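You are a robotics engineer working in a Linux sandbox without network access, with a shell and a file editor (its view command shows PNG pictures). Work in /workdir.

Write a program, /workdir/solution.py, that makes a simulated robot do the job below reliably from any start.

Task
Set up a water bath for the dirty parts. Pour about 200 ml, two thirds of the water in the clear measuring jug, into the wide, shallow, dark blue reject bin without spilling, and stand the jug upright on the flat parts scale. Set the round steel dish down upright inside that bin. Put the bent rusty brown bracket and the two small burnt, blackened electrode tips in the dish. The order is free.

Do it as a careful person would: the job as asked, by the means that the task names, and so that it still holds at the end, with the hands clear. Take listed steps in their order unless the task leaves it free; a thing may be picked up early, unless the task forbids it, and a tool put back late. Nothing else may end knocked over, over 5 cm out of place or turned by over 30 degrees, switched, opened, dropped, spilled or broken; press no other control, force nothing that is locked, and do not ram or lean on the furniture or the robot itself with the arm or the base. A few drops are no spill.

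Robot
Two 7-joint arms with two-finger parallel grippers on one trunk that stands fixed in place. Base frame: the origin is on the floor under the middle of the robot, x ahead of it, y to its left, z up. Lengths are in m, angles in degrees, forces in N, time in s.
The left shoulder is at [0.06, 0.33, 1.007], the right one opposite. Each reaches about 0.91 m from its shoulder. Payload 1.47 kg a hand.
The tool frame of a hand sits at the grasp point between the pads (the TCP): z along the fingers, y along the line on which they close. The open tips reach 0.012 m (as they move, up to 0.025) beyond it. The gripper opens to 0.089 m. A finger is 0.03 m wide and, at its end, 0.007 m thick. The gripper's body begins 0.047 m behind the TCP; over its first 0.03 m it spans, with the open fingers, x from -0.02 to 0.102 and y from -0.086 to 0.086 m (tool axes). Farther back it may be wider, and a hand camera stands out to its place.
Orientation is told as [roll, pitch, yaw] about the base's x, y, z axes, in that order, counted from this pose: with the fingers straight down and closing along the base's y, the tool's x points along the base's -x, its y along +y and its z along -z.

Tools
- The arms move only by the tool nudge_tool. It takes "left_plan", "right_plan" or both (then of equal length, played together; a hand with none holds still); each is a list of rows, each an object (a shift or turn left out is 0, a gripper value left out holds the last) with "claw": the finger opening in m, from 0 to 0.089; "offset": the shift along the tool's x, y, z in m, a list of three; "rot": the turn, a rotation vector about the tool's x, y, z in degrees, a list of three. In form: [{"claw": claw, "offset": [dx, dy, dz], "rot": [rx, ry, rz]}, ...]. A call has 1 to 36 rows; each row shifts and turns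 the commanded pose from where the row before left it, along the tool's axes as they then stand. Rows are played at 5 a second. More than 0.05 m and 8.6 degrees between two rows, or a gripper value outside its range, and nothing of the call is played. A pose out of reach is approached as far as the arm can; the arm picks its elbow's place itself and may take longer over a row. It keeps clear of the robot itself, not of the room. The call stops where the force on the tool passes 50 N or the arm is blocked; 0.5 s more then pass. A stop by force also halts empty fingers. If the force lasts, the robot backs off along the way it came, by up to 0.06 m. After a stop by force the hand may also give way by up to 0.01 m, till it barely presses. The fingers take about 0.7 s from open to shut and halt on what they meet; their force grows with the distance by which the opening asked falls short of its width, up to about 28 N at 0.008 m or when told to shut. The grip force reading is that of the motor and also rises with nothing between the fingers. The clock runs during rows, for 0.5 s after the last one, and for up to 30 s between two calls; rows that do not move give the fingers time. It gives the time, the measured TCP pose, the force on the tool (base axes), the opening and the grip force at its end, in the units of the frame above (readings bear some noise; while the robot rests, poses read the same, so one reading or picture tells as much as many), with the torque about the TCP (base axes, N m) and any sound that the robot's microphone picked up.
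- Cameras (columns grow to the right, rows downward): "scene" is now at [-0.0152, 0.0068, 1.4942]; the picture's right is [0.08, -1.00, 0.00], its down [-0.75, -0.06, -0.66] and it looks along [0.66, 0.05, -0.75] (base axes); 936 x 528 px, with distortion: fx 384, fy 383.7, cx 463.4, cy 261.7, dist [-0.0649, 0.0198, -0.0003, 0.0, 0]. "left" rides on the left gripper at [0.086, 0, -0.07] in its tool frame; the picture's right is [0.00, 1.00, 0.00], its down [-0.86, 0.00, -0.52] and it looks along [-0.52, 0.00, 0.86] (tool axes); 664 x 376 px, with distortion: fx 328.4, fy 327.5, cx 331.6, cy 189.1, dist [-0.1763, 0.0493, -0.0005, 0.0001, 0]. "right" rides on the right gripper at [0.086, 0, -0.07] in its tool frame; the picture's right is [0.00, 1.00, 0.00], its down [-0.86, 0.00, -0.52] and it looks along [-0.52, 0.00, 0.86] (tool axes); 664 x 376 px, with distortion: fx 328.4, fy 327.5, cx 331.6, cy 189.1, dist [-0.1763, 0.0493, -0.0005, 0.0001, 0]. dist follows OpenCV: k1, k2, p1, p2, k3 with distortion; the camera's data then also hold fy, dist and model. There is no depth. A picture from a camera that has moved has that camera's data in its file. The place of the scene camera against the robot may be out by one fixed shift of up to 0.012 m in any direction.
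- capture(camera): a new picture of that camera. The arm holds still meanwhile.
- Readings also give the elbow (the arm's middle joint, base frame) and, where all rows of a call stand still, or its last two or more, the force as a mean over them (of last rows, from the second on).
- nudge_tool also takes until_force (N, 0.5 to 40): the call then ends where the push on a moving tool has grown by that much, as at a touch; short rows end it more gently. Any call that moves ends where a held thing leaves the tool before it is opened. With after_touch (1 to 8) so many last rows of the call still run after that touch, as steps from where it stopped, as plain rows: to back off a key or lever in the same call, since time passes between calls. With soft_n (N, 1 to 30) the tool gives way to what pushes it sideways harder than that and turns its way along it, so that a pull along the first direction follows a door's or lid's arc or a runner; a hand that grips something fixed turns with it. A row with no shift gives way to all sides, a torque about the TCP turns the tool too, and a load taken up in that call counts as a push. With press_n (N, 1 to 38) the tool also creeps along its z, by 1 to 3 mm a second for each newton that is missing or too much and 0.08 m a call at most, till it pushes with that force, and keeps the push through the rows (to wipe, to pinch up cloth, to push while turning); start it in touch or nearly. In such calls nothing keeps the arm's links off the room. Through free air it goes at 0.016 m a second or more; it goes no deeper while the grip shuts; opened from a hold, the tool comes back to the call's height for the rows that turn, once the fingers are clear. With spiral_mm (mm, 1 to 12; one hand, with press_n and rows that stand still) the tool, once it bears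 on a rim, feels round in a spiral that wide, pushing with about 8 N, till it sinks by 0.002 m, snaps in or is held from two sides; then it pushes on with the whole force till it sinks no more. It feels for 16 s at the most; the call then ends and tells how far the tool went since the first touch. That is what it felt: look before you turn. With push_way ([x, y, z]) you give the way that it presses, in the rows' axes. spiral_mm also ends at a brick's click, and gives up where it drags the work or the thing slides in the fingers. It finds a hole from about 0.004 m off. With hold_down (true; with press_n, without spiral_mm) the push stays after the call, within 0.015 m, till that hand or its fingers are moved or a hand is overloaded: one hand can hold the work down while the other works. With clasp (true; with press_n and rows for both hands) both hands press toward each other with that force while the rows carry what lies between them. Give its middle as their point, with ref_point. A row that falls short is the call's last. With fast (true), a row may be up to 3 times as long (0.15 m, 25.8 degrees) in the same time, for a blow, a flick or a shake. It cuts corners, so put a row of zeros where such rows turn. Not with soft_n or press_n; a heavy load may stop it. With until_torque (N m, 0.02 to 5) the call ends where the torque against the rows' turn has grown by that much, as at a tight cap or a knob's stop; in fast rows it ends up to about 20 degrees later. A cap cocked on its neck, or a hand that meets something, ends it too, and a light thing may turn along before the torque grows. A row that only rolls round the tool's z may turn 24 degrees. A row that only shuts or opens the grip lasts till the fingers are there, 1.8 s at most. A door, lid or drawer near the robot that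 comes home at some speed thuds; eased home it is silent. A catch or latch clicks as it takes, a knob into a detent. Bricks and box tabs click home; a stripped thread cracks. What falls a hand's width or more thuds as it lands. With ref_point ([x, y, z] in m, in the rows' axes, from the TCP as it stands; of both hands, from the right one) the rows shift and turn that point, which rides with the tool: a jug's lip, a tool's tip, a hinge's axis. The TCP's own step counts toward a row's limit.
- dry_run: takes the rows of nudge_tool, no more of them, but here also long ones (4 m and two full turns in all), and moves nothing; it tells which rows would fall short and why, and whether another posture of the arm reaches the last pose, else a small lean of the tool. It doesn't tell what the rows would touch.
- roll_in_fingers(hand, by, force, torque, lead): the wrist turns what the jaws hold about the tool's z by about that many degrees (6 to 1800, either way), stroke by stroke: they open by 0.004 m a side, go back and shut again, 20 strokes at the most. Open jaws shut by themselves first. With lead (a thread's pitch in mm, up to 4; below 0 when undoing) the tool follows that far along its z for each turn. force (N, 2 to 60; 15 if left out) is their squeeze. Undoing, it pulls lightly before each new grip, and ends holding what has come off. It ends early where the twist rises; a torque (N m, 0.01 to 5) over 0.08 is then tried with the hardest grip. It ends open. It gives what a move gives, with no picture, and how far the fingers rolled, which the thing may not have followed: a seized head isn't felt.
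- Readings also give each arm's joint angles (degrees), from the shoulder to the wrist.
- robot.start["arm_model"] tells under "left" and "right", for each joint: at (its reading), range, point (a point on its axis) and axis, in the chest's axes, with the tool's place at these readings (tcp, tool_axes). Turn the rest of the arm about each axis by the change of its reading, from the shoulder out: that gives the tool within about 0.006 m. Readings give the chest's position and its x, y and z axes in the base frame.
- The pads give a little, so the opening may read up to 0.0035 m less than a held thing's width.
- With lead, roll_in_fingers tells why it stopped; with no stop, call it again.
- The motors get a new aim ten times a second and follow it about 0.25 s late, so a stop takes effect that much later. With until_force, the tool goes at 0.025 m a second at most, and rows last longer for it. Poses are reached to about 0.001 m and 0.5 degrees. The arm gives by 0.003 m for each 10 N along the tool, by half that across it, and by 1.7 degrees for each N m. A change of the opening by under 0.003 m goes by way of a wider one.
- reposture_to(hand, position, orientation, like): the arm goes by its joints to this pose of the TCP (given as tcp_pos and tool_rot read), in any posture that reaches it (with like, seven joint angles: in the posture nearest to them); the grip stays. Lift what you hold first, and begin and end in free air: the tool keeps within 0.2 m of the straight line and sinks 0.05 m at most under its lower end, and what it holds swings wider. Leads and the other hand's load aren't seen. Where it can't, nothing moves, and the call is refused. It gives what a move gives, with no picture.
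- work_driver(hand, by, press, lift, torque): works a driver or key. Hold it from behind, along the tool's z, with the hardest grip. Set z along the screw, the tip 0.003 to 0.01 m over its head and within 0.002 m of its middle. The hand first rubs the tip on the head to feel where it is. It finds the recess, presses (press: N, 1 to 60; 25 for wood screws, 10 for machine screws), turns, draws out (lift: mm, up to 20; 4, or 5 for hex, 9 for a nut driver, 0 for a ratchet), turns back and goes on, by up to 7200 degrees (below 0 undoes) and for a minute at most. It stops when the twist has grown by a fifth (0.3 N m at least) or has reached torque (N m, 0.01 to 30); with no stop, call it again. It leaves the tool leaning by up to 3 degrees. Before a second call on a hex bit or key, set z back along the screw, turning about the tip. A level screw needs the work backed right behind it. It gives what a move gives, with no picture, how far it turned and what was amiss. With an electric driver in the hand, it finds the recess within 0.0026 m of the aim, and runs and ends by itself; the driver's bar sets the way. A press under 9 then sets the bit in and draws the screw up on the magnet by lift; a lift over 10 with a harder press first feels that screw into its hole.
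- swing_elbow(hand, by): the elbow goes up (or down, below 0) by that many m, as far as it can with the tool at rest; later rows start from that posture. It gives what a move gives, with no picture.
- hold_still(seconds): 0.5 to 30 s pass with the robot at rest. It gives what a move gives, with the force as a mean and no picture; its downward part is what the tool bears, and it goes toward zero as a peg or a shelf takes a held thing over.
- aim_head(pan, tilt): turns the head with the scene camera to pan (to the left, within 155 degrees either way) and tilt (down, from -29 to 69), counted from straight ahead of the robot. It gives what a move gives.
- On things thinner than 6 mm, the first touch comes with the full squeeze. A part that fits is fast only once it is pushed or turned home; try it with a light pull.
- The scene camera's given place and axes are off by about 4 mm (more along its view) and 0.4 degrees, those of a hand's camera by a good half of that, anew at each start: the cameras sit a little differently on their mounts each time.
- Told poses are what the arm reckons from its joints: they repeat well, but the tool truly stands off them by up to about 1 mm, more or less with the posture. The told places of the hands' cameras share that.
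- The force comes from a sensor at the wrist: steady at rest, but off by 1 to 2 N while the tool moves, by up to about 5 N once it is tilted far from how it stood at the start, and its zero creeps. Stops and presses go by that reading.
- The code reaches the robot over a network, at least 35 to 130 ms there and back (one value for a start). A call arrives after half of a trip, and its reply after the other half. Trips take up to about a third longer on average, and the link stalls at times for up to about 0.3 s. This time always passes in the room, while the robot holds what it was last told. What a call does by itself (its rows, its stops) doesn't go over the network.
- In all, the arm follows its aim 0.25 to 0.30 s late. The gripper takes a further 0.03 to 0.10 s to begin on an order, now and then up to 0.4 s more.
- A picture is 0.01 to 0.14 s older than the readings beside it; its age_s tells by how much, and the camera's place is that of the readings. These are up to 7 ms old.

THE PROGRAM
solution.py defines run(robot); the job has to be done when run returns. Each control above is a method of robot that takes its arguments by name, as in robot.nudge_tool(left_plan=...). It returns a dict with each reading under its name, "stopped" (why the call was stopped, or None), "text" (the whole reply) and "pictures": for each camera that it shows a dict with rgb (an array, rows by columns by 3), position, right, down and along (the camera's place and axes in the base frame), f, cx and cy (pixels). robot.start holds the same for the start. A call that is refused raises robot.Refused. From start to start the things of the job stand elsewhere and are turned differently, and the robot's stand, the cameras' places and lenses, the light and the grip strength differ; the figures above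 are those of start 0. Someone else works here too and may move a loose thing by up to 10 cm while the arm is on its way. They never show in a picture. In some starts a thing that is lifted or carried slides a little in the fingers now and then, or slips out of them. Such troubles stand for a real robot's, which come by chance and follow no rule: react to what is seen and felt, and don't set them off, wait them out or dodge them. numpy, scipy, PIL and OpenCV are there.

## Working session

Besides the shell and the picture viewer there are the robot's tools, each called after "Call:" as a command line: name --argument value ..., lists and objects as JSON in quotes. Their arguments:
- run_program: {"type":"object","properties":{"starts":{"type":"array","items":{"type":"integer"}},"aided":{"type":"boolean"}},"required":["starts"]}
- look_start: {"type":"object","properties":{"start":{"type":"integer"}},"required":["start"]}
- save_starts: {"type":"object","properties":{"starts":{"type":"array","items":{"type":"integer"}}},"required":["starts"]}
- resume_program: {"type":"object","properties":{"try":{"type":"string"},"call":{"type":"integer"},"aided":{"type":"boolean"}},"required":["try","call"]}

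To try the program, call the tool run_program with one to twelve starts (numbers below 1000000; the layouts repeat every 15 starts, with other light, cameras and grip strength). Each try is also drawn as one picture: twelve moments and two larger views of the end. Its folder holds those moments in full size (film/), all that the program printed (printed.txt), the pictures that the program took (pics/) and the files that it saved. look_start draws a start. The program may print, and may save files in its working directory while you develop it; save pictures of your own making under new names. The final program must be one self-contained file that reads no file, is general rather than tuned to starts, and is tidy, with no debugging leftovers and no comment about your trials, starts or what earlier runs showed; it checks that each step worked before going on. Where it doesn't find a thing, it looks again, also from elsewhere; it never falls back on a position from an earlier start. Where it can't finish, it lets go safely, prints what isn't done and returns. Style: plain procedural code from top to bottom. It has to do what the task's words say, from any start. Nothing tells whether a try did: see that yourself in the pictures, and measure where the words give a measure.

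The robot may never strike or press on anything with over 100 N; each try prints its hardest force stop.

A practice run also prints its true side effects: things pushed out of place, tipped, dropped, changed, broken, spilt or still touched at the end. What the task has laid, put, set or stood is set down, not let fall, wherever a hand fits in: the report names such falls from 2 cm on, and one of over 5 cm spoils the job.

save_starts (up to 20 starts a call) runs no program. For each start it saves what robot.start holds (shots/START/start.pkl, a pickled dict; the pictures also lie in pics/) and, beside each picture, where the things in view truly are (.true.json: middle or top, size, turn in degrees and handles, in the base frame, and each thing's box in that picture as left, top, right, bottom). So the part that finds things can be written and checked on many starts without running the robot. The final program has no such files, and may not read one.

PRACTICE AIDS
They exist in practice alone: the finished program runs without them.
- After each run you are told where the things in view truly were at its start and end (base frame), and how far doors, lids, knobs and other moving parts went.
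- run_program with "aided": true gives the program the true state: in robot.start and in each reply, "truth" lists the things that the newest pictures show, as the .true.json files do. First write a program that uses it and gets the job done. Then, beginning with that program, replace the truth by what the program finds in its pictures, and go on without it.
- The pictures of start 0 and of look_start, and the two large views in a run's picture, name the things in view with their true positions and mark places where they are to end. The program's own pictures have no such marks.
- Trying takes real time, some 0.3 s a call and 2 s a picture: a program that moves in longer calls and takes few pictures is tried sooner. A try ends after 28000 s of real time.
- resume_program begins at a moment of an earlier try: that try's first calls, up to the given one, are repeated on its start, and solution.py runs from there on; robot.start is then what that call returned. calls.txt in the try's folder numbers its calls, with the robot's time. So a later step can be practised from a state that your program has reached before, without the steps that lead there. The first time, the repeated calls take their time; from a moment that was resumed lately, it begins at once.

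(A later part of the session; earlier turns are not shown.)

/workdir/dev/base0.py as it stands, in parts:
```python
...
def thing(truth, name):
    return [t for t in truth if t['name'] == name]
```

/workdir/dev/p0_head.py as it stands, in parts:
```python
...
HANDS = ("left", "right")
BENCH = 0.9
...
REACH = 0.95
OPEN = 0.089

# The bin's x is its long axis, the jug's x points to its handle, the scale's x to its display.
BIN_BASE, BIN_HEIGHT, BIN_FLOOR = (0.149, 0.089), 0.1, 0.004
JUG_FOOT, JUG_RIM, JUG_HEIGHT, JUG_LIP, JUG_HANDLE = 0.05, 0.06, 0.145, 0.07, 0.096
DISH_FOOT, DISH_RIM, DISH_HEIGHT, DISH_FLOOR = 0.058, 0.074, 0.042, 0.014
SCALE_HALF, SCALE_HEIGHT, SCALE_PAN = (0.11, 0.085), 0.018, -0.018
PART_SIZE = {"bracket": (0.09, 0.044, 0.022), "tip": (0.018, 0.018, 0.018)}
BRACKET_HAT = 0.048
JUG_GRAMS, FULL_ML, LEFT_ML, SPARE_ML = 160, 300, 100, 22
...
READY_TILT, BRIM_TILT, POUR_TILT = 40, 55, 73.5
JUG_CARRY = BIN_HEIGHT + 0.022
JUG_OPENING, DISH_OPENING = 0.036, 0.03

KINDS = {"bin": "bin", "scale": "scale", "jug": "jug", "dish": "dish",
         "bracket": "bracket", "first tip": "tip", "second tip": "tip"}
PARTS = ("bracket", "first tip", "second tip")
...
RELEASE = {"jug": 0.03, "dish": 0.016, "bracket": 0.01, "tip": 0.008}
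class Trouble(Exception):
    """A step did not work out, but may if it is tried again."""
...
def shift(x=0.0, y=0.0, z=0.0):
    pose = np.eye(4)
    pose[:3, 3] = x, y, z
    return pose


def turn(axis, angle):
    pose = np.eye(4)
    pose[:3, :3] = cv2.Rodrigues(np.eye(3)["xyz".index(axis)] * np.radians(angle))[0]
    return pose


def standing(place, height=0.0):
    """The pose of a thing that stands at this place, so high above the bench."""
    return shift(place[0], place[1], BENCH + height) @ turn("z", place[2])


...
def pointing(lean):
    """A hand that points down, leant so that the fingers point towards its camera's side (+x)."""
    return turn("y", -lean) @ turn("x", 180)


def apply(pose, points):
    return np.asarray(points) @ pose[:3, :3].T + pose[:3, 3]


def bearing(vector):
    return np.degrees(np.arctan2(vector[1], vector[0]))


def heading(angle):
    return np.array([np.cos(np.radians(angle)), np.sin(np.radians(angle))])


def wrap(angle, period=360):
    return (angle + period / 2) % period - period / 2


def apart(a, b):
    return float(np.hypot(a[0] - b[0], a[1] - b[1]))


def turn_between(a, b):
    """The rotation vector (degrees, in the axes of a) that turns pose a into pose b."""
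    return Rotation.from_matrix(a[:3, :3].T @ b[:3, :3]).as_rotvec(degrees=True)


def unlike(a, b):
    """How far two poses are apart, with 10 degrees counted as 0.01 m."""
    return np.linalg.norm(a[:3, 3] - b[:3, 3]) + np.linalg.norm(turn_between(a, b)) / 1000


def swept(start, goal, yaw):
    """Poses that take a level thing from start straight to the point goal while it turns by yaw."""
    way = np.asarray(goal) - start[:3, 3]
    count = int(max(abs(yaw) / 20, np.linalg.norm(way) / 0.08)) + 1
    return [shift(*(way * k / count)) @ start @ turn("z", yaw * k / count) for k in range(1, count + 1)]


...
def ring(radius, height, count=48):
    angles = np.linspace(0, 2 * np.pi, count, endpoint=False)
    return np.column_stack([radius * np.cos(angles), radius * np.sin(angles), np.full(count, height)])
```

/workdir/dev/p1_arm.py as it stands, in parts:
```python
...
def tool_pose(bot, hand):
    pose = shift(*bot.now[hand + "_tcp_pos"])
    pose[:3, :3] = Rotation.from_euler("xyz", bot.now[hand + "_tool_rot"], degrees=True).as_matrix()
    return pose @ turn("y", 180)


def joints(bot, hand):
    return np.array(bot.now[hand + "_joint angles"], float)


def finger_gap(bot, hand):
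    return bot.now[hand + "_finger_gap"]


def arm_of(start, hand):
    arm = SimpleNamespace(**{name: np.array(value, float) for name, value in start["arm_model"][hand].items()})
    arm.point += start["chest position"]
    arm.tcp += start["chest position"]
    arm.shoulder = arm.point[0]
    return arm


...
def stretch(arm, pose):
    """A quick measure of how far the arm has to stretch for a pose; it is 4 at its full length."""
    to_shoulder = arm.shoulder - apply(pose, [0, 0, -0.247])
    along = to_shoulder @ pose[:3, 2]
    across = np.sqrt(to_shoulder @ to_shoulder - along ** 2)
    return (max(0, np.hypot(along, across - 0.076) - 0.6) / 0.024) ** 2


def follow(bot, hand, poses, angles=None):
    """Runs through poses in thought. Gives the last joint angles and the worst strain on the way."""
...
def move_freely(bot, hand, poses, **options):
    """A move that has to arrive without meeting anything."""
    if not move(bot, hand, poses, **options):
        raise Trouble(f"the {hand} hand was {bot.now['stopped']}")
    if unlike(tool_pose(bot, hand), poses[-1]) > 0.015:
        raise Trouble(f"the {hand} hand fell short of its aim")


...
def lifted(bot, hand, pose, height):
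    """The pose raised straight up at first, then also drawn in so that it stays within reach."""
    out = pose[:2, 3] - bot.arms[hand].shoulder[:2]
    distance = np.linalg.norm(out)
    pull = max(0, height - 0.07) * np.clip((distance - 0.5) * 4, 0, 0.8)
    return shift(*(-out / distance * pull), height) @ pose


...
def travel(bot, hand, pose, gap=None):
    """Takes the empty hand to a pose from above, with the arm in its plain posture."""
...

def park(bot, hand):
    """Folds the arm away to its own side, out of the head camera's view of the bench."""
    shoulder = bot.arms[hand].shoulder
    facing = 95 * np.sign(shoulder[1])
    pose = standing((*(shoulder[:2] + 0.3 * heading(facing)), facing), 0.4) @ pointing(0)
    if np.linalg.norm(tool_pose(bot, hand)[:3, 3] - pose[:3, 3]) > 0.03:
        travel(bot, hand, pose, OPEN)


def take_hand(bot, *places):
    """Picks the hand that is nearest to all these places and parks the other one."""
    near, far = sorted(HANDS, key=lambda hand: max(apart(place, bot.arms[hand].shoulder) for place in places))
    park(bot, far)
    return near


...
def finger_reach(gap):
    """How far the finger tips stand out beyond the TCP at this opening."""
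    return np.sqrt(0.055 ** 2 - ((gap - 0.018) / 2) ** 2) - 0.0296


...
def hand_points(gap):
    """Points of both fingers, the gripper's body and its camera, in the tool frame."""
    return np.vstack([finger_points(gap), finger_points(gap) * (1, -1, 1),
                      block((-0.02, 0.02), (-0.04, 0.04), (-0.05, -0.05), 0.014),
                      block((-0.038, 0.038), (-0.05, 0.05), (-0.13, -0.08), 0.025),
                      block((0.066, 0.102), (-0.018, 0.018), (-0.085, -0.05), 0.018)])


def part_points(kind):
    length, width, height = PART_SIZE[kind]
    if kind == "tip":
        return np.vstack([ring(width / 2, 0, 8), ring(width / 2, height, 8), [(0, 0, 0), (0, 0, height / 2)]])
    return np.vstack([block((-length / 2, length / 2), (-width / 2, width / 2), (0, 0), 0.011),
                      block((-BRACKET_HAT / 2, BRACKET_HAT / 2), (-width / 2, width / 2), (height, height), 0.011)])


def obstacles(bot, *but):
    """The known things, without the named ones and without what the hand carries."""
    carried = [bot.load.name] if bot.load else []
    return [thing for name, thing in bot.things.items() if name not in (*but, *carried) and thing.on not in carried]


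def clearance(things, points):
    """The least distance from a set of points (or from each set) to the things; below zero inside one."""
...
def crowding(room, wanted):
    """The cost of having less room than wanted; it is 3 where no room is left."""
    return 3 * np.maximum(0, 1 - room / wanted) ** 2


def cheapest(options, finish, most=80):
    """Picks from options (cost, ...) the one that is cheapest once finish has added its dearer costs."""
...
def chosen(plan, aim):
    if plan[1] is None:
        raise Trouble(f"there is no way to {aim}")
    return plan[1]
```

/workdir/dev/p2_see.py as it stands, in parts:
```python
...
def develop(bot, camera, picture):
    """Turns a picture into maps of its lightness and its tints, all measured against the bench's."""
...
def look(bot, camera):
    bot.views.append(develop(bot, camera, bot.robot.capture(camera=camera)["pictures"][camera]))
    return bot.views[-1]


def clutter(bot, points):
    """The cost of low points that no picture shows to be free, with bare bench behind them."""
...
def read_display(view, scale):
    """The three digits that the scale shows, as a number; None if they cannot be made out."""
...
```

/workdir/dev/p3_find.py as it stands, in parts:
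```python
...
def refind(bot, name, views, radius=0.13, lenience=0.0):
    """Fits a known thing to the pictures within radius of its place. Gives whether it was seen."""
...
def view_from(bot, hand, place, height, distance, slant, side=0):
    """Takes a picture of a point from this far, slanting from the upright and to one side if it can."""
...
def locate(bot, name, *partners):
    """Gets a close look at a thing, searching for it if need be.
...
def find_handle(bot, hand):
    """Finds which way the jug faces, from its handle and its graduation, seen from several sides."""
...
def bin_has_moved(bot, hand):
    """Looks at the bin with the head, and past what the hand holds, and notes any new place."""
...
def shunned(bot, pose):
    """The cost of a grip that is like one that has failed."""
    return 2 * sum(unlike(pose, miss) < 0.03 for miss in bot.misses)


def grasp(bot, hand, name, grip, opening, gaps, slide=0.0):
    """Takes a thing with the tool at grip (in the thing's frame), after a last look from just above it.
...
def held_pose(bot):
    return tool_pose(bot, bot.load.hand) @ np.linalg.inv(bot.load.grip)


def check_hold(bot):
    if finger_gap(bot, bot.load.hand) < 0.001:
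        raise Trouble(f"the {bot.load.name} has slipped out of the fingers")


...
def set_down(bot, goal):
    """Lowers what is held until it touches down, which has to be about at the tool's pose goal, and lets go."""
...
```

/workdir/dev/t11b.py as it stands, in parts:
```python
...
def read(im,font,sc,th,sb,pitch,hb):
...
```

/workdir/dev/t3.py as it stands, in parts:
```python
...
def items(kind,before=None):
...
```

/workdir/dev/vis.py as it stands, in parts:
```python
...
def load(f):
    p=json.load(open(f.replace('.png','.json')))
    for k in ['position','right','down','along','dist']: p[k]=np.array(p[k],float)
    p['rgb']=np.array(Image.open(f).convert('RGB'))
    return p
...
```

```bash
cd /workdir/dev; cat > p4_job.py <<'EOF'


# ---------------------------------------------------------------- the water

def rim_grip(radius, height, slope, around, side, lean):
    """The tool's pose, in a vessel's frame, for pinching its wall."""
    return turn("z", around) @ shift(radius, 0, height) @ turn("y", slope) @ turn("z", 90 * side) @ pointing(lean)


def tipped(x, y, yaw, tilt):
    """The jug's pose with its lip over (x, y), tipped so far, and all of it just above the bin's rim."""
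    sag = JUG_HEIGHT * np.cos(np.radians(tilt)) - (JUG_LIP - JUG_FOOT) * np.sin(np.radians(tilt))
    return standing((x, y, yaw), JUG_CARRY + max(0, sag)) @ turn("y", -tilt) @ shift(JUG_LIP, 0, -JUG_HEIGHT)


def lip_of(pose):
    """The (x, y, yaw, tilt) of an upright jug's lip."""
    return np.r_[apply(pose, [-JUG_LIP, 0, JUG_HEIGHT])[:2], bearing(pose[:3, 0]), 0]


def jug_path(start, goal, grip, fineness=1):
    """Tool poses that take the jug from one (x, y, yaw, tilt) of its lip to another."""
    count = int(fineness * np.max(np.abs(goal - start) / (0.1, 0.1, 25, 15))) + 2
    return [tipped(*lip) @ grip for lip in np.linspace(start, goal, count)]


def plan_pour(bot, hand, start, grip, angles):
    """Picks the lip's place over the bin and the way the jug faces. Gives the cost and (lip, joint angles)."""
    tub, fingers = standing(bot.things["bin"].place), hand_points(0.01)
    options = []
    for yaw, along in product(start[2] + np.arange(-220, 221, 20), (-0.07, -0.035, 0, 0.035, 0.07)):
        lip = np.r_[apply(tub, [along, 0, 0])[:2] + 0.012 * heading(yaw), yaw, READY_TILT]
        reach = max(stretch(bot.arms[hand], tipped(*lip[:3], tilt) @ grip) for tilt in (READY_TILT, POUR_TILT))
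        options.append((abs(yaw - start[2]) / 300 + 60 * along ** 2 + reach, lip))

    def finish(lip):
        pouring = jug_path(lip, np.r_[lip[:3], POUR_TILT], grip)
        if clearance(obstacles(bot, "jug"), apply(pouring[-1], fingers)) < 0.012:
            return np.inf, None
        ready, carrying = follow(bot, hand, jug_path(start, lip, grip), angles)
        if ready is None:
            return np.inf, None
        return max(carrying, follow(bot, hand, pouring, ready)[1]), (lip, ready)

    return cheapest(options, finish, 25)


def plan_stand(bot, hand, start, grip, angles):
    """Picks the way the jug faces on the scale. Gives the cost and (the tool's pose there, the path to above it)."""
    middle = apply(standing(bot.things["scale"].place), [SCALE_PAN, 0, 0])
    options = []
    for yaw in start[2] + np.arange(-220, 221, 20):
        goal = standing((*middle[:2], yaw), SCALE_HEIGHT) @ grip
        above = lifted(bot, hand, goal, JUG_CARRY - SCALE_HEIGHT)
        lip = np.r_[lip_of(above @ np.linalg.inv(grip))[:2], yaw, 0]
        reach = max(stretch(bot.arms[hand], pose) for pose in (above, goal))
        options.append((abs(yaw - start[2]) / 300 + reach, lip, goal))

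    def finish(lip, goal):
        hover = shift(z=0.05) @ goal
        cost = follow(bot, hand, jug_path(start, lip, grip) + [hover], angles)[1]
        return cost, (goal, jug_path(start, lip, grip, 3) + [hover])

    return cheapest(options, finish, 10)


def plan_jug_grip(bot, hand):
    """Picks a pinch on the jug's rim from which the arm can both pour and reach the scale."""
    jug, fingers = bot.things["jug"], hand_points(JUG_OPENING)
    base = standing(jug.place, jug.height)
    options = []
    for around, side, lean in product((-90, -70, -50, 50, 70, 90), (-1, 1), (-15, 0, 15, 30)):
        grip = rim_grip(JUG_RIM - 0.003, JUG_HEIGHT - (0.026 if lean < 20 else 0.02), 4, around, side, lean)
        room = clearance(obstacles(bot, "jug"), apply(base @ grip, fingers))
        options.append((abs(lean) / 100 + 0.5 * (side * around > 0) + crowding(room, 0.02) + shunned(bot, base @ grip)
                        + stretch(bot.arms[hand], shift(z=0.06) @ base @ grip), grip))

    def finish(grip):
        poses = [lifted(bot, hand, base @ grip, height) for height in (0.13, 0.06, 0, 0.06, JUG_CARRY - jug.height)]
        angles, lifting = follow(bot, hand, poses)
        if angles is None:
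            return np.inf, None
        pouring, plan = plan_pour(bot, hand, lip_of(poses[-1] @ np.linalg.inv(grip)), grip, angles)
        if plan is None:
            return np.inf, None
        return lifting + pouring + plan_stand(bot, hand, plan[0], grip, plan[1])[0], grip

    return cheapest(options, finish, 24)


def pour(bot, hand, lip):
    """Takes the jug over the bin and tips it until a third of the water is left. Gives where its lip ends."""
    grip = bot.load.grip
    for _ in range(4):
        start, (lip, _) = lip, chosen(plan_pour(bot, hand, lip, grip, joints(bot, hand)), "pour into the bin")
        move_freely(bot, hand, jug_path(start, lip, grip, 3), speed=0.12, spin=30)
        if not bin_has_moved(bot, hand):
            break
    else:
        raise Trouble("the bin does not stay in one place")
    check_hold(bot)
    brim, steep, mark = np.r_[lip[:3], BRIM_TILT], np.r_[lip[:3], POUR_TILT], len(bot.load.trail)
    move_freely(bot, hand, jug_path(lip, brim, grip, 3), spin=15)
    move_freely(bot, hand, jug_path(brim, steep, grip, 3), spin=4)
    bot.now = bot.robot.hold_still(seconds=4)
    bot.water = LEFT_ML
    move_freely(bot, hand, jug_path(steep, lip, grip, 3), spin=15)
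    del bot.load.trail[mark:]
    return lip


def stand_jug(bot, hand, lip):
    scale = bot.things["scale"]
    for _ in range(4):
        goal, path = chosen(plan_stand(bot, hand, lip, bot.load.grip, joints(bot, hand)), "reach the scale")
        move_freely(bot, hand, path, speed=0.12, spin=30)
        before, lip = scale.place, lip_of(held_pose(bot))
        if not refind(bot, "scale", [look(bot, hand)], lenience=0.05):
            raise Trouble("the scale is out of sight")
        if apart(before, scale.place) < 0.015:
            return set_down(bot, goal)
    raise Trouble("the scale does not stay in one place")


def serve_jug(bot):
    """Pours, unless that is done, and stands the jug on the scale."""
    for name in ("scale", "bin", "jug"):
        hand = locate(bot, name, "scale", "bin", "jug")
    find_handle(bot, hand)
    grasp(bot, hand, "jug", chosen(plan_jug_grip(bot, hand), "take the jug"), JUG_OPENING, (0.002, 0.012))
    start, height = tool_pose(bot, hand), JUG_CARRY - bot.things["jug"].height
    move_freely(bot, hand, [shift(z=0.015) @ start], speed=0.03)
    move_freely(bot, hand, [shift(z=0.07) @ start, lifted(bot, hand, start, height)], speed=0.08)
    lip = lip_of(held_pose(bot))
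    if bot.water > LEFT_ML + SPARE_ML:
        lip = pour(bot, hand, lip)
    stand_jug(bot, hand, lip)


def jug_is_served(bot):
    """Looks whether the jug stands in the middle of the scale, and reads from the scale how much is left in it."""
    jug, scale = bot.things.get("jug"), bot.things.get("scale")
    if not jug or not scale or jug.on != "scale":
        return False
    hand, seen = take_hand(bot, scale.place), False
    for side in (0, 40, -40):
        view = view_from(bot, hand, apply(standing(scale.place), [0.02, 0, 0]), 0.04, 0.3, 15, side)
        if refind(bot, "scale", [view], lenience=0.05):
            water = (read_display(view, scale) or 0) - JUG_GRAMS
            bot.water = water if 0 < water <= FULL_ML + SPARE_ML else bot.water
            seen |= refind(bot, "jug", [view], lenience=0.05)
            if seen and bot.water == water:
                break
    centred = apart(jug.place, apply(standing(scale.place), [SCALE_PAN, 0, 0])) < 0.03
    return seen and centred and bot.water <= LEFT_ML + SPARE_ML


# ---------------------------------------------------------------- the parts

def part_hold(width, floor, lean):
    """The tool's pose on a part of this width at the origin, with the finger tips so high above the ground."""
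    sin, cos, reach = np.sin(np.radians(lean)), np.cos(np.radians(lean)), finger_reach(width)
    return shift((0.008 + 0.01 * cos - reach) * sin, 0, floor + reach * cos + 0.015 * sin) @ pointing(lean)


def plan_part_grip(bot, hand, name):
    """Picks a hold on a part with which the arm also reaches the dish. Gives the cost and (grip, opening)."""
    part, dish, arm = bot.things[name], bot.things["dish"], bot.arms[hand]
    outward = bearing(part.place[:2] - arm.shoulder[:2])
    over_dish = standing((*dish.place[:2], bearing(dish.place[:2] - arm.shoulder[:2])), dish.height + 0.075)
    if part.kind == "tip":
        ways = [(outward + yaw, PART_SIZE["tip"][0], 0.003, 0) for yaw in range(-120, 121, 15)]
    else:
        ways = [(part.place[2] + yaw, PART_SIZE["bracket"][1], 0.003, 0) for yaw in (0, 180)]
        ways += [(part.place[2] + yaw, BRACKET_HAT, 0.009, 0.6) for yaw in (-90, 90)]
    options = []
    for (yaw, width, floor, dislike), lean, spare in product(ways, (0, 10, 20, 30, 40, 45, 50, 55), (0.028, 0.014)):
        hold = part_hold(width, floor, lean)
        pose = standing((*part.place[:2], yaw), part.height) @ hold
        room = clearance(obstacles(bot, name), apply(pose, hand_points(width + spare)))
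        cost = (dislike + (lean / 45) ** 2 + (wrap(yaw - outward) / 150) ** 2 + 0.5 * (spare < 0.02)
                + crowding(room, 0.012) + shunned(bot, pose)
                + stretch(arm, shift(z=0.04) @ pose) + min(6, stretch(arm, over_dish @ hold)))
        options.append((cost, pose, width + spare))

    def finish(pose, opening):
        cost = follow(bot, hand, [lifted(bot, hand, pose, height) for height in (0.22, 0.06, 0)])[1]
        grip = np.linalg.inv(standing(part.place, part.height)) @ pose
        return cost + clutter(bot, apply(pose, hand_points(opening))), (grip, opening)

    return cheapest(options, finish)


def carry_path(bot, hand, goal, yaw, points):
    """Lifts the hand, takes it across as low as is safe, turning by yaw, and ends above the goal. Gives (cost, poses)."""
    start, paths = tool_pose(bot, hand), []
    ground = apply(start, points)[:, 2].min() - BENCH
    for height in (0.07, 0.1, 0.13, 0.16, 0.19):
        first = lifted(bot, hand, start, max(0, height - ground))
        last = lifted(bot, hand, goal, max(0.06, height - DISH_FLOOR))
        lean = np.radians(turn_between(turn("z", yaw) @ first, last))
        across = swept(first, last[:3, 3], yaw)
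        for k, pose in enumerate(across):
            pose[:3, :3] = pose[:3, :3] @ cv2.Rodrigues(lean * (k + 1) / len(across))[0]
        passed = np.vstack([apply(pose, points) for pose in [first] + across])
        cost = 6 * height + 2 * crowding(clearance(obstacles(bot), passed), 0.02) + clutter(bot, passed)
        paths.append((cost, [shift(z=max(0, 0.05 - ground)) @ start, first, *across, shift(z=0.06) @ goal]))
    return min(paths, key=lambda path: path[0])


def plan_lay(bot, hand):
    """Picks a free spot in the dish. Gives the cost and (the tool's pose there, the path to above it).

    The bracket goes a little to one side, and the tips go side by side next to it."""
    dish, kind, facing = bot.things["dish"], KINDS[bot.load.name], bearing(held_pose(bot)[:3, 0])
    part = apply(np.linalg.inv(bot.load.grip), part_points(kind))
    points = np.vstack([part, hand_points(finger_gap(bot, hand) + RELEASE[kind])])
    if kind == "bracket":
        spots = np.vstack([(0, 0, 0), ring(0.012, 0, 24)])
        dislike = 1.5 * (np.hypot(*spots[:, :2].T) < 0.006)
    else:
        spots = np.vstack([ring(0.016, 0, 12), ring(0.03, 0, 24), ring(0.036, 0, 30), ring(0.042, 0, 36)])
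        along = spots[:, :2] @ heading(bot.things.get("bracket", dish).place[2])
        dislike = np.maximum(0, 1 - np.abs(along) / 0.018)
    near = [thing for thing in obstacles(bot) if apart(thing.place, dish.place) < 0.35]
    options = []
    for yaw, tilt in product(range(-180, 181, 15), (0, -10, 10, -20, 20)):
        pose = turn("z", facing + yaw) @ bot.load.grip @ turn("y", tilt)
        middle, lowest = apply(pose, part).mean(0), apply(pose, points)[:, 2].min()
        pose = shift(*(dish.place[:2] - middle[:2]), BENCH + dish.height + DISH_FLOOR - lowest) @ pose
        cost = abs(yaw) / 400 + (tilt / (12 if kind == "bracket" else 24)) ** 2 + stretch(bot.arms[hand], pose)
        if cost < 12:
            costs = dislike + crowding(clearance(near, apply(pose, points) + spots[:, None]), 0.01)
            pose = shift(*spots[costs.argmin()]) @ pose
            options.append((cost + costs.min() + shunned(bot, pose), pose, yaw))

    def finish(pose, yaw):
        carrying, path = carry_path(bot, hand, pose, yaw, points)
        return carrying + follow(bot, hand, path + [pose], joints(bot, hand))[1], (pose, path)

    return cheapest(options, finish, 30)


def lay_part(bot, name):
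    hand = locate(bot, name, "dish")
    part, dish = bot.things[name], bot.things["dish"]
    if part.on == "dish":
        return
    for other in set(PARTS) & set(bot.things) - {name}:
        if bot.things[other].on != "dish" and apart(bot.things[other].place, part.place) < 0.1:
            if not refind(bot, other, bot.views[-1:]):
                del bot.things[other]
    grip, opening = chosen(plan_part_grip(bot, hand, name), f"take the {name}")
    grasp(bot, hand, name, grip, opening, (0.012, 0.026) if part.kind == "tip" else (0.015, 0.06))
    for _ in range(4):
        goal, path = chosen(plan_lay(bot, hand), "reach into the dish")
        move_freely(bot, hand, path, speed=0.15)
        before = dish.place
        if not refind(bot, "dish", [look(bot, hand)], lenience=0.05):
            raise Trouble("the dish is out of sight")
        if apart(before, dish.place) < 0.012:
            return set_down(bot, shift(*(dish.place - before)[:2]) @ goal)
    raise Trouble("the dish does not stay in one place")


def part_is_laid(bot, name):
    """Looks into the dish, from other sides too if the part should be there but does not show."""
    hand = locate(bot, "dish", name)
    part, dish = bot.things.get(name), bot.things["dish"]
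    if not part or part.on != "dish":
        return False
    for side in (0, 60, -60):
        view = view_from(bot, hand, dish.place, 0.02, 0.25, 10, side) if side else bot.views[-1]
        if refind(bot, name, [view], 0.02) or refind(bot, name, [view], 0.11):
            return part.on == "dish"
    del bot.things[name]
    return False


# ---------------------------------------------------------------- the dish

def plan_dish_down(bot, hand, start, grip, angles):
    """Picks the dish's place in the bin. Gives the cost and (the tool's pose there, the path to above it)."""
    tub, fingers = bot.things["bin"], hand_points(finger_gap(bot, hand) + RELEASE["dish"] if bot.load else 0.022)
    height = max(0, BENCH + DISH_CARRY - start[2, 3])
    rising = [lifted(bot, hand, start @ grip, part) for part in (min(0.06, height), height)]
    options = []
    for along, yaw in product((-0.05, -0.025, 0, 0.025, 0.05), range(-200, 201, 10)):
        goal = standing((*apply(standing(tub.place), [along, 0, 0])[:2], bearing(start[:3, 0]) + yaw), BIN_FLOOR)
        above = shift(z=DISH_CARRY - BIN_FLOOR) @ goal
        options.append((100 * along ** 2 + abs(yaw) / 400 + crowding(clearance([tub], apply(goal @ grip, fingers)), 0.02)
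                        + stretch(bot.arms[hand], above @ grip) + shunned(bot, goal @ grip), goal @ grip, above, yaw))

    def finish(goal, above, yaw):
        path = rising + [pose @ grip for pose in swept(rising[-1] @ np.linalg.inv(grip), above[:3, 3], yaw)]
        return follow(bot, hand, path + [goal], angles)[1], (goal, path)

    return cheapest(options, finish, 12)


def plan_dish_grip(bot, hand):
    """Picks a pinch on the dish's rim with which the hand also fits into the bin."""
    dish, fingers = bot.things["dish"], hand_points(DISH_OPENING)
    base = standing(dish.place, dish.height)
    options = []
    for around, side, lean in product(range(0, 360, 15), (-1, 1), (0, 15, 30)):
        grip = rim_grip(DISH_RIM - 0.003, DISH_HEIGHT - (0.004 if lean < 20 else 0), 20, around, side, lean)
        room = clearance(obstacles(bot, "dish"), apply(base @ grip, fingers))
        options.append((lean / 60 + crowding(room, 0.012) + shunned(bot, base @ grip)
                        + stretch(bot.arms[hand], lifted(bot, hand, base @ grip, DISH_CARRY)), grip))

    def finish(grip):
        angles, taking = follow(bot, hand, [lifted(bot, hand, base @ grip, height) for height in (0.22, 0.06, 0)])
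        if angles is None:
            return np.inf, None
        return taking + clutter(bot, apply(base @ grip, fingers)) + plan_dish_down(bot, hand, base, grip, angles)[0], grip

    return cheapest(options, finish, 40)


def place_dish(bot):
    for name in ("bin", "dish"):
        hand = locate(bot, name, "bin", "dish")
    if bot.things["dish"].on == "bin":
        return
    grasp(bot, hand, "dish", chosen(plan_dish_grip(bot, hand), "take the dish"), DISH_OPENING, (0.001, 0.012), 0.04)
    move_freely(bot, hand, [shift(z=0.015) @ tool_pose(bot, hand)], speed=0.03)
    for _ in range(4):
        plan = plan_dish_down(bot, hand, held_pose(bot), bot.load.grip, joints(bot, hand))
        goal, path = chosen(plan, "reach into the bin")
        move_freely(bot, hand, path, speed=0.12, spin=30)
        if not bin_has_moved(bot, hand):
            return set_down(bot, goal)
    raise Trouble("the bin does not stay in one place")


def dish_is_placed(bot):
    if "dish" in bot.things and bot.things["dish"].on == "bin":
        locate(bot, "dish")
    return "dish" in bot.things and bot.things["dish"].on == "bin"


# ---------------------------------------------------------------- the job

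def achieve(bot, check, act, *names):
    """Looks and acts in turn until the check passes. After trouble, what is held is first put back."""
    for tries_left in range(TRIES, -1, -1):
        try:
            if check(bot, *names):
                return True
            if tries_left:
                act(bot, *names)
        except (Trouble, bot.robot.Refused) as trouble:
            print(f"Trouble: {trouble}.")
            let_go(bot)
            if isinstance(trouble, Missing):
                break
    return False


def run(robot):
    bot = SimpleNamespace(robot=robot, now=robot.start, arms={hand: arm_of(robot.start, hand) for hand in HANDS},
                          views=[], casts={camera: [] for camera in ("scene", *HANDS)},
                          things={}, misses=[], load=None, water=FULL_ML)
    steps = {"pour the water and stand the jug on the scale": (jug_is_served, serve_jug),
             **{f"put the {name} in the dish": (part_is_laid, lay_part, name) for name in PARTS},
             "set the dish in the bin": (dish_is_placed, place_dish)}
    achieve(bot, lambda bot: bot.things, survey)
    for step in steps.values():
        achieve(bot, *step)
    undone = [aim for aim, step in steps.items() if not achieve(bot, *step)]
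    undone += [f"take the {hand} hand away" for hand in HANDS if not achieve(bot, is_parked, park, hand)]
    print("Not done: " + "; ".join(undone) + "." if undone else "The water bath is set up.")
EOF
python - <<'EOF'
import re
p='/workdir/dev/p0_head.py'; s=open(p).read()
s=s.replace('JUG_CARRY = BIN_HEIGHT + 0.022\n','JUG_CARRY, DISH_CARRY = BIN_HEIGHT + 0.022, BIN_HEIGHT + 0.025\n').replace('OPEN = 0.089\n','OPEN = 0.089\nTRIES = 5\n')
open(p,'w').write(s)
p='/workdir/dev/p1_arm.py'; s=open(p).read()
old=s[s.index('def park(bot, hand):'):s.index('def take_hand')]
new='''def parking_pose(bot, hand):
    """The arm is folded away to its own side, out of the head camera's view of the bench."""
    shoulder = bot.arms[hand].shoulder
    facing = 95 * np.sign(shoulder[1])
    return standing((*(shoulder[:2] + 0.3 * heading(facing)), facing), 0.4) @ pointing(0)


def is_parked(bot, hand):
    return unlike(tool_pose(bot, hand), parking_pose(bot, hand)) < 0.03


def park(bot, hand):
    if not is_parked(bot, hand):
        travel(bot, hand, parking_pose(bot, hand), OPEN)


'''
s=s.replace(old,new); open(p,'w').write(s)
p='/workdir/dev/p2_see.py'; s=open(p).read()
s=s.replace('''    bot.views.append(develop(bot, camera, bot.robot.capture(camera=camera)["pictures"][camera]))
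''','''    del bot.views[3:-50]
    bot.views.append(develop(bot, camera, bot.robot.capture(camera=camera)["pictures"][camera]))
''')
if not s.endswith('\n'): s+='\n'
open(p,'w').write(s)
p='/workdir/dev/p3_find.py'; s=open(p).read()
if not s.endswith('\n'): s+='\n'
open(p,'w').write(s)
EOF
cat > p9_debug.py <<'EOF'


# ---------------------------------------------------------------- DEBUG TAIL (development only)
import json, time, traceback, sys as _sys
_NAMES = {"bin": "blue reject bin", "jug": "measuring jug", "dish": "steel parts dish", "bracket": "bent rusty bracket",
          "tip": "burnt electrode tip", "scale": "parts scale pan"}
_LOG, _S = [], SimpleNamespace(bot=None, truth=None, fits=None)
np.set_printoptions(precision=3, suppress=True, linewidth=200)
def _true(truth, kind):
    out = []
    for t in truth or []:
        if t["name"] == _NAMES[kind]:
            c, yaw = np.array(t.get("centre", t.get("top")), float), t["yaw"]
            if kind == "jug": c[:2] -= 0.016 * heading(yaw)
            if kind == "bin": yaw += 90
            if kind == "scale": yaw -= 90; c[:2] += 0.018 * heading(yaw)
            out.append((np.r_[c[:2], yaw], t.get("foot_top_z", [0.9])[0] - 0.9, t.get("tilt", 0)))
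    return out
def _t(*a):
    with open("trace.txt", "a") as f: print(f"{_S.bot.now['clock']:6.1f}", *a, file=f)
def _err(kind, place):
    c = _true(_S.truth, kind)
    if not c: return ""
    p = min(c, key=lambda p: apart(p[0], place))
    y = f" yaw {wrap(place[2] - p[0][2], 180 if kind in ('bin', 'bracket') else 360):.0f}" if kind not in ("tip", "dish") else ""
    return f"err {1000 * apart(p[0], place):.0f}mm{y}" + (f" TILT {p[2]}" if p[2] > 4 else "")
def look(bot, camera):
    _S.bot = bot
    r = bot.robot.capture(camera=camera)
    _S.truth = r.get("truth")
    tag = _sys._getframe(1).f_code.co_name + "<" + _sys._getframe(2).f_code.co_name
    _LOG.append(dict(camera=camera, tag=tag, truth=r.get("truth"), water=bot.water, load=bot.load.name if bot.load else None,
                     now={k: v for k, v in bot.now.items() if k.startswith(HANDS) or k == "clock"}))
    json.dump(_LOG, open("log.json", "w"))
    del bot.views[3:-50]
    bot.views.append(develop(bot, camera, r["pictures"][camera]))
    _t(f"look #{len(_LOG) - 1} {camera} {tag}")
    return bot.views[-1]
def _wrap(name, after):
    inner = globals()[name]
    def outer(*a, **k):
        t = time.process_time()
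        r = inner(*a, **k)
        after(r, time.process_time() - t, *a, **k)
        return r
    globals()[name] = outer
_wrap("search", lambda r, t, *a, **k: setattr(_S, "fits", r))
def _refind(r, t, bot, name, views, *a, **k):
    th = bot.things[name]
    _t(f"   refind {name} {r} {th.place} on {th.on} {_err(th.kind, th.place)} | " + " ".join(f"{s:.2f}@{1000 * apart(p, th.place):.0f}" for s, p in _S.fits[:4]), f"{t:.1f}s")
_wrap("refind", _refind)
_wrap("survey", lambda r, t, bot: [_t(f"   survey {n} {th.place}", f"{t:.1f}s") for n, th in bot.things.items()])
_wrap("find_handle", lambda r, t, bot, hand: _t("   handle", bot.things["jug"].place, _err("jug", bot.things["jug"].place)))
_wrap("read_display", lambda r, t, *a: _t("   DISPLAY", r))
_wrap("bin_has_moved", lambda r, t, *a: _t("   bin moved", r))
_wrap("chosen", lambda r, t, plan, aim: aim == "get a close view" or _t(f"   plan {aim}: cost {plan[0]:.2f}"))
def _state(bot, hand):
    T = tool_pose(bot, hand)
    return f"tcp {T[:3, 3]} z {T[:3, 2].round(2)} gap {finger_gap(bot, hand)} F {bot.now[hand + '_ft_force']} q {np.round(joints(bot, hand)).astype(int).tolist()}"
_wrap("grasp", lambda r, t, bot, hand, name, *a: _t(f"   GRASPED {name}", _state(bot, hand)))
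def _move(r, t, bot, hand, poses, **k):
    _S.bot = bot
    if not r or k.get("touch"): _t(f"   move {bot.now['stopped']} off {(tool_pose(bot, hand)[:3, 3] - poses[-1][:3, 3]).round(4)}", _state(bot, hand))
_wrap("move", _move)
_wrap("swing", lambda r, t, bot, hand, pose, angles, *a: unlike(tool_pose(bot, hand), pose) < 0.01 or _t("   SWING off", bot.now["stopped"], _state(bot, hand)))
def _lay(r, t, bot, hand):
    if r[1]:
        kind = KINDS[bot.load.name]
        pts = np.vstack([apply(np.linalg.inv(bot.load.grip), part_points(kind)), hand_points(finger_gap(bot, hand) + RELEASE[kind])])
        _t(f"   lay room {clearance(obstacles(bot), apply(r[1][0], pts)):.4f} carry {apply(r[1][1][1], pts)[:, 2].min() - BENCH:.3f} tilt {np.degrees(np.arccos(min(1, (r[1][0] @ np.linalg.inv(bot.load.grip))[2, 2]))):.0f} {t:.1f}s")
_wrap("plan_lay", _lay)
_wrap("plan_part_grip", lambda r, t, bot, hand, name: r[1] and _t(f"   grip opening {r[1][1]:.3f} clutter {clutter(bot, apply(standing(bot.things[name].place, bot.things[name].height) @ r[1][0], hand_points(r[1][1]))):.2f} {t:.1f}s"))
_wrap("achieve", lambda r, t, bot, check, act, *n: _t(f"== {act.__name__} {n} {r}"))
_let_go = let_go
def let_go(bot):
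    _t("!! TROUBLE", repr(_sys.exc_info()[1])[:300])
    _let_go(bot)
_run = run
def run(robot):
    try: _run(robot)
    except Exception: print(traceback.format_exc()[-1200:])
    print("clock", _S.bot.now["clock"], "pictures", len(_LOG), "water", _S.bot.water)
EOF
cat > build.sh <<'EOF'
#!/bin/bash
cd /workdir/dev
if [ "$1" = debug ]; then cat p0_head.py p1_arm.py p2_see.py p3_find.py p4_job.py p9_debug.py > ../solution.py
else cat p0_head.py p1_arm.py p2_see.py p3_find.py p4_job.py > ../solution.py; fi
cd ..; python -c "import solution" && python -m pyflakes solution.py 2>/dev/null; wc -l solution.py
EOF
chmod +x build.sh; ./build.sh debug; ls /workdir/runs
```

```text
1365 solution.py
002_start0
003_start11
004_start3
005_start11
006_start3
007_start10
008_start3
009_start13
010_start15
010_start16
010_start17
010_start19
010_start20
010_start21
```

Call:
run_program --starts '[22,23]' --aided true

```text
start 22: the program ran to its end; ended at 426 s after 280 calls; force stops 0; side effects: none; picture: runs/011_start22/film.png
truly, at the start (base frame, m): measuring jug middle [0.517, -0.33, 0.972], turned -164.0 degrees; blue reject bin middle [0.512, 0.05, 0.95], turned 180.0 degrees; parts scale pan top [0.592, -0.544, 0.918], turned 90.0 degrees; steel parts dish middle [0.739, 0.242, 0.921], turned -123.0 degrees; reject bin top [0.512, 0.05, 0.904], turned 180.0 degrees; bent rusty bracket middle [0.819, 0.434, 0.911], turned 68.0 degrees; burnt electrode tip middle [0.462, 0.566, 0.909], turned 140.0 degrees; burnt electrode tip middle [0.689, 0.56, 0.909], turned 55.0 degrees
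truly, at the end (base frame, m): measuring jug middle [0.593, -0.561, 0.99], turned -83.0 degrees; blue reject bin middle [0.512, 0.05, 0.95], turned 179.0 degrees; parts scale pan top [0.592, -0.544, 0.918], turned 90.0 degrees; steel parts dish middle [0.519, 0.099, 0.925], turned -126.0 degrees; reject bin top [0.512, 0.05, 0.904], turned 179.0 degrees; bent rusty bracket middle [0.514, 0.106, 0.929], turned 46.0 degrees; burnt electrode tip middle [0.462, 0.566, 0.909], turned 140.0 degrees; burnt electrode tip middle [0.559, 0.095, 0.927], turned 4.0 degrees
truly, parts that move: parts scale tare button slides from 0 (shut) to 2 (open) mm: -0 at the start, -0 to -0 on the way, -0 at the end
Trouble: the first tip is nowhere to be seen.
Trouble: the first tip is nowhere to be seen.
Not done: put the first tip in the dish.
clock 426.5 pictures 68 water 97

start 23: the program ran to its end; ended at 324 s after 188 calls; force stops 0; side effects: none; picture: runs/011_start23/film.png
truly, at the start (base frame, m): measuring jug middle [0.597, -0.308, 0.972], turned 31.0 degrees; blue reject bin middle [0.539, -0.022, 0.95], turned 180.0 degrees; parts scale pan top [0.556, -0.53, 0.918], turned 90.0 degrees; steel parts dish middle [0.414, 0.253, 0.921], turned -109.0 degrees; reject bin top [0.539, -0.022, 0.904], turned 180.0 degrees; bent rusty bracket middle [0.685, 0.325, 0.911], turned 10.0 degrees; burnt electrode tip middle [0.495, 0.455, 0.909], turned 146.0 degrees; burnt electrode tip middle [0.73, 0.498, 0.909], turned 95.0 degrees
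truly, at the end (base frame, m): measuring jug middle [0.57, -0.526, 0.99], turned 9.0 degrees; blue reject bin middle [0.539, -0.022, 0.95], turned 180.0 degrees; parts scale pan top [0.556, -0.53, 0.918], turned 90.0 degrees; steel parts dish middle [0.534, -0.077, 0.925], turned -154.0 degrees; reject bin top [0.539, -0.022, 0.904], turned 180.0 degrees; bent rusty bracket middle [0.534, -0.089, 0.929], turned -35.0 degrees; burnt electrode tip middle [0.541, -0.045, 0.927], turned -169.0 degrees; burnt electrode tip middle [0.567, -0.072, 0.927], turned 105.0 degrees
truly, parts that move: parts scale tare button slides from 0 (shut) to 2 (open) mm: -0 at the start, -0 to -0 on the way, -0 at the end
The water bath is set up.
clock 324.3 pictures 39 water 89
```

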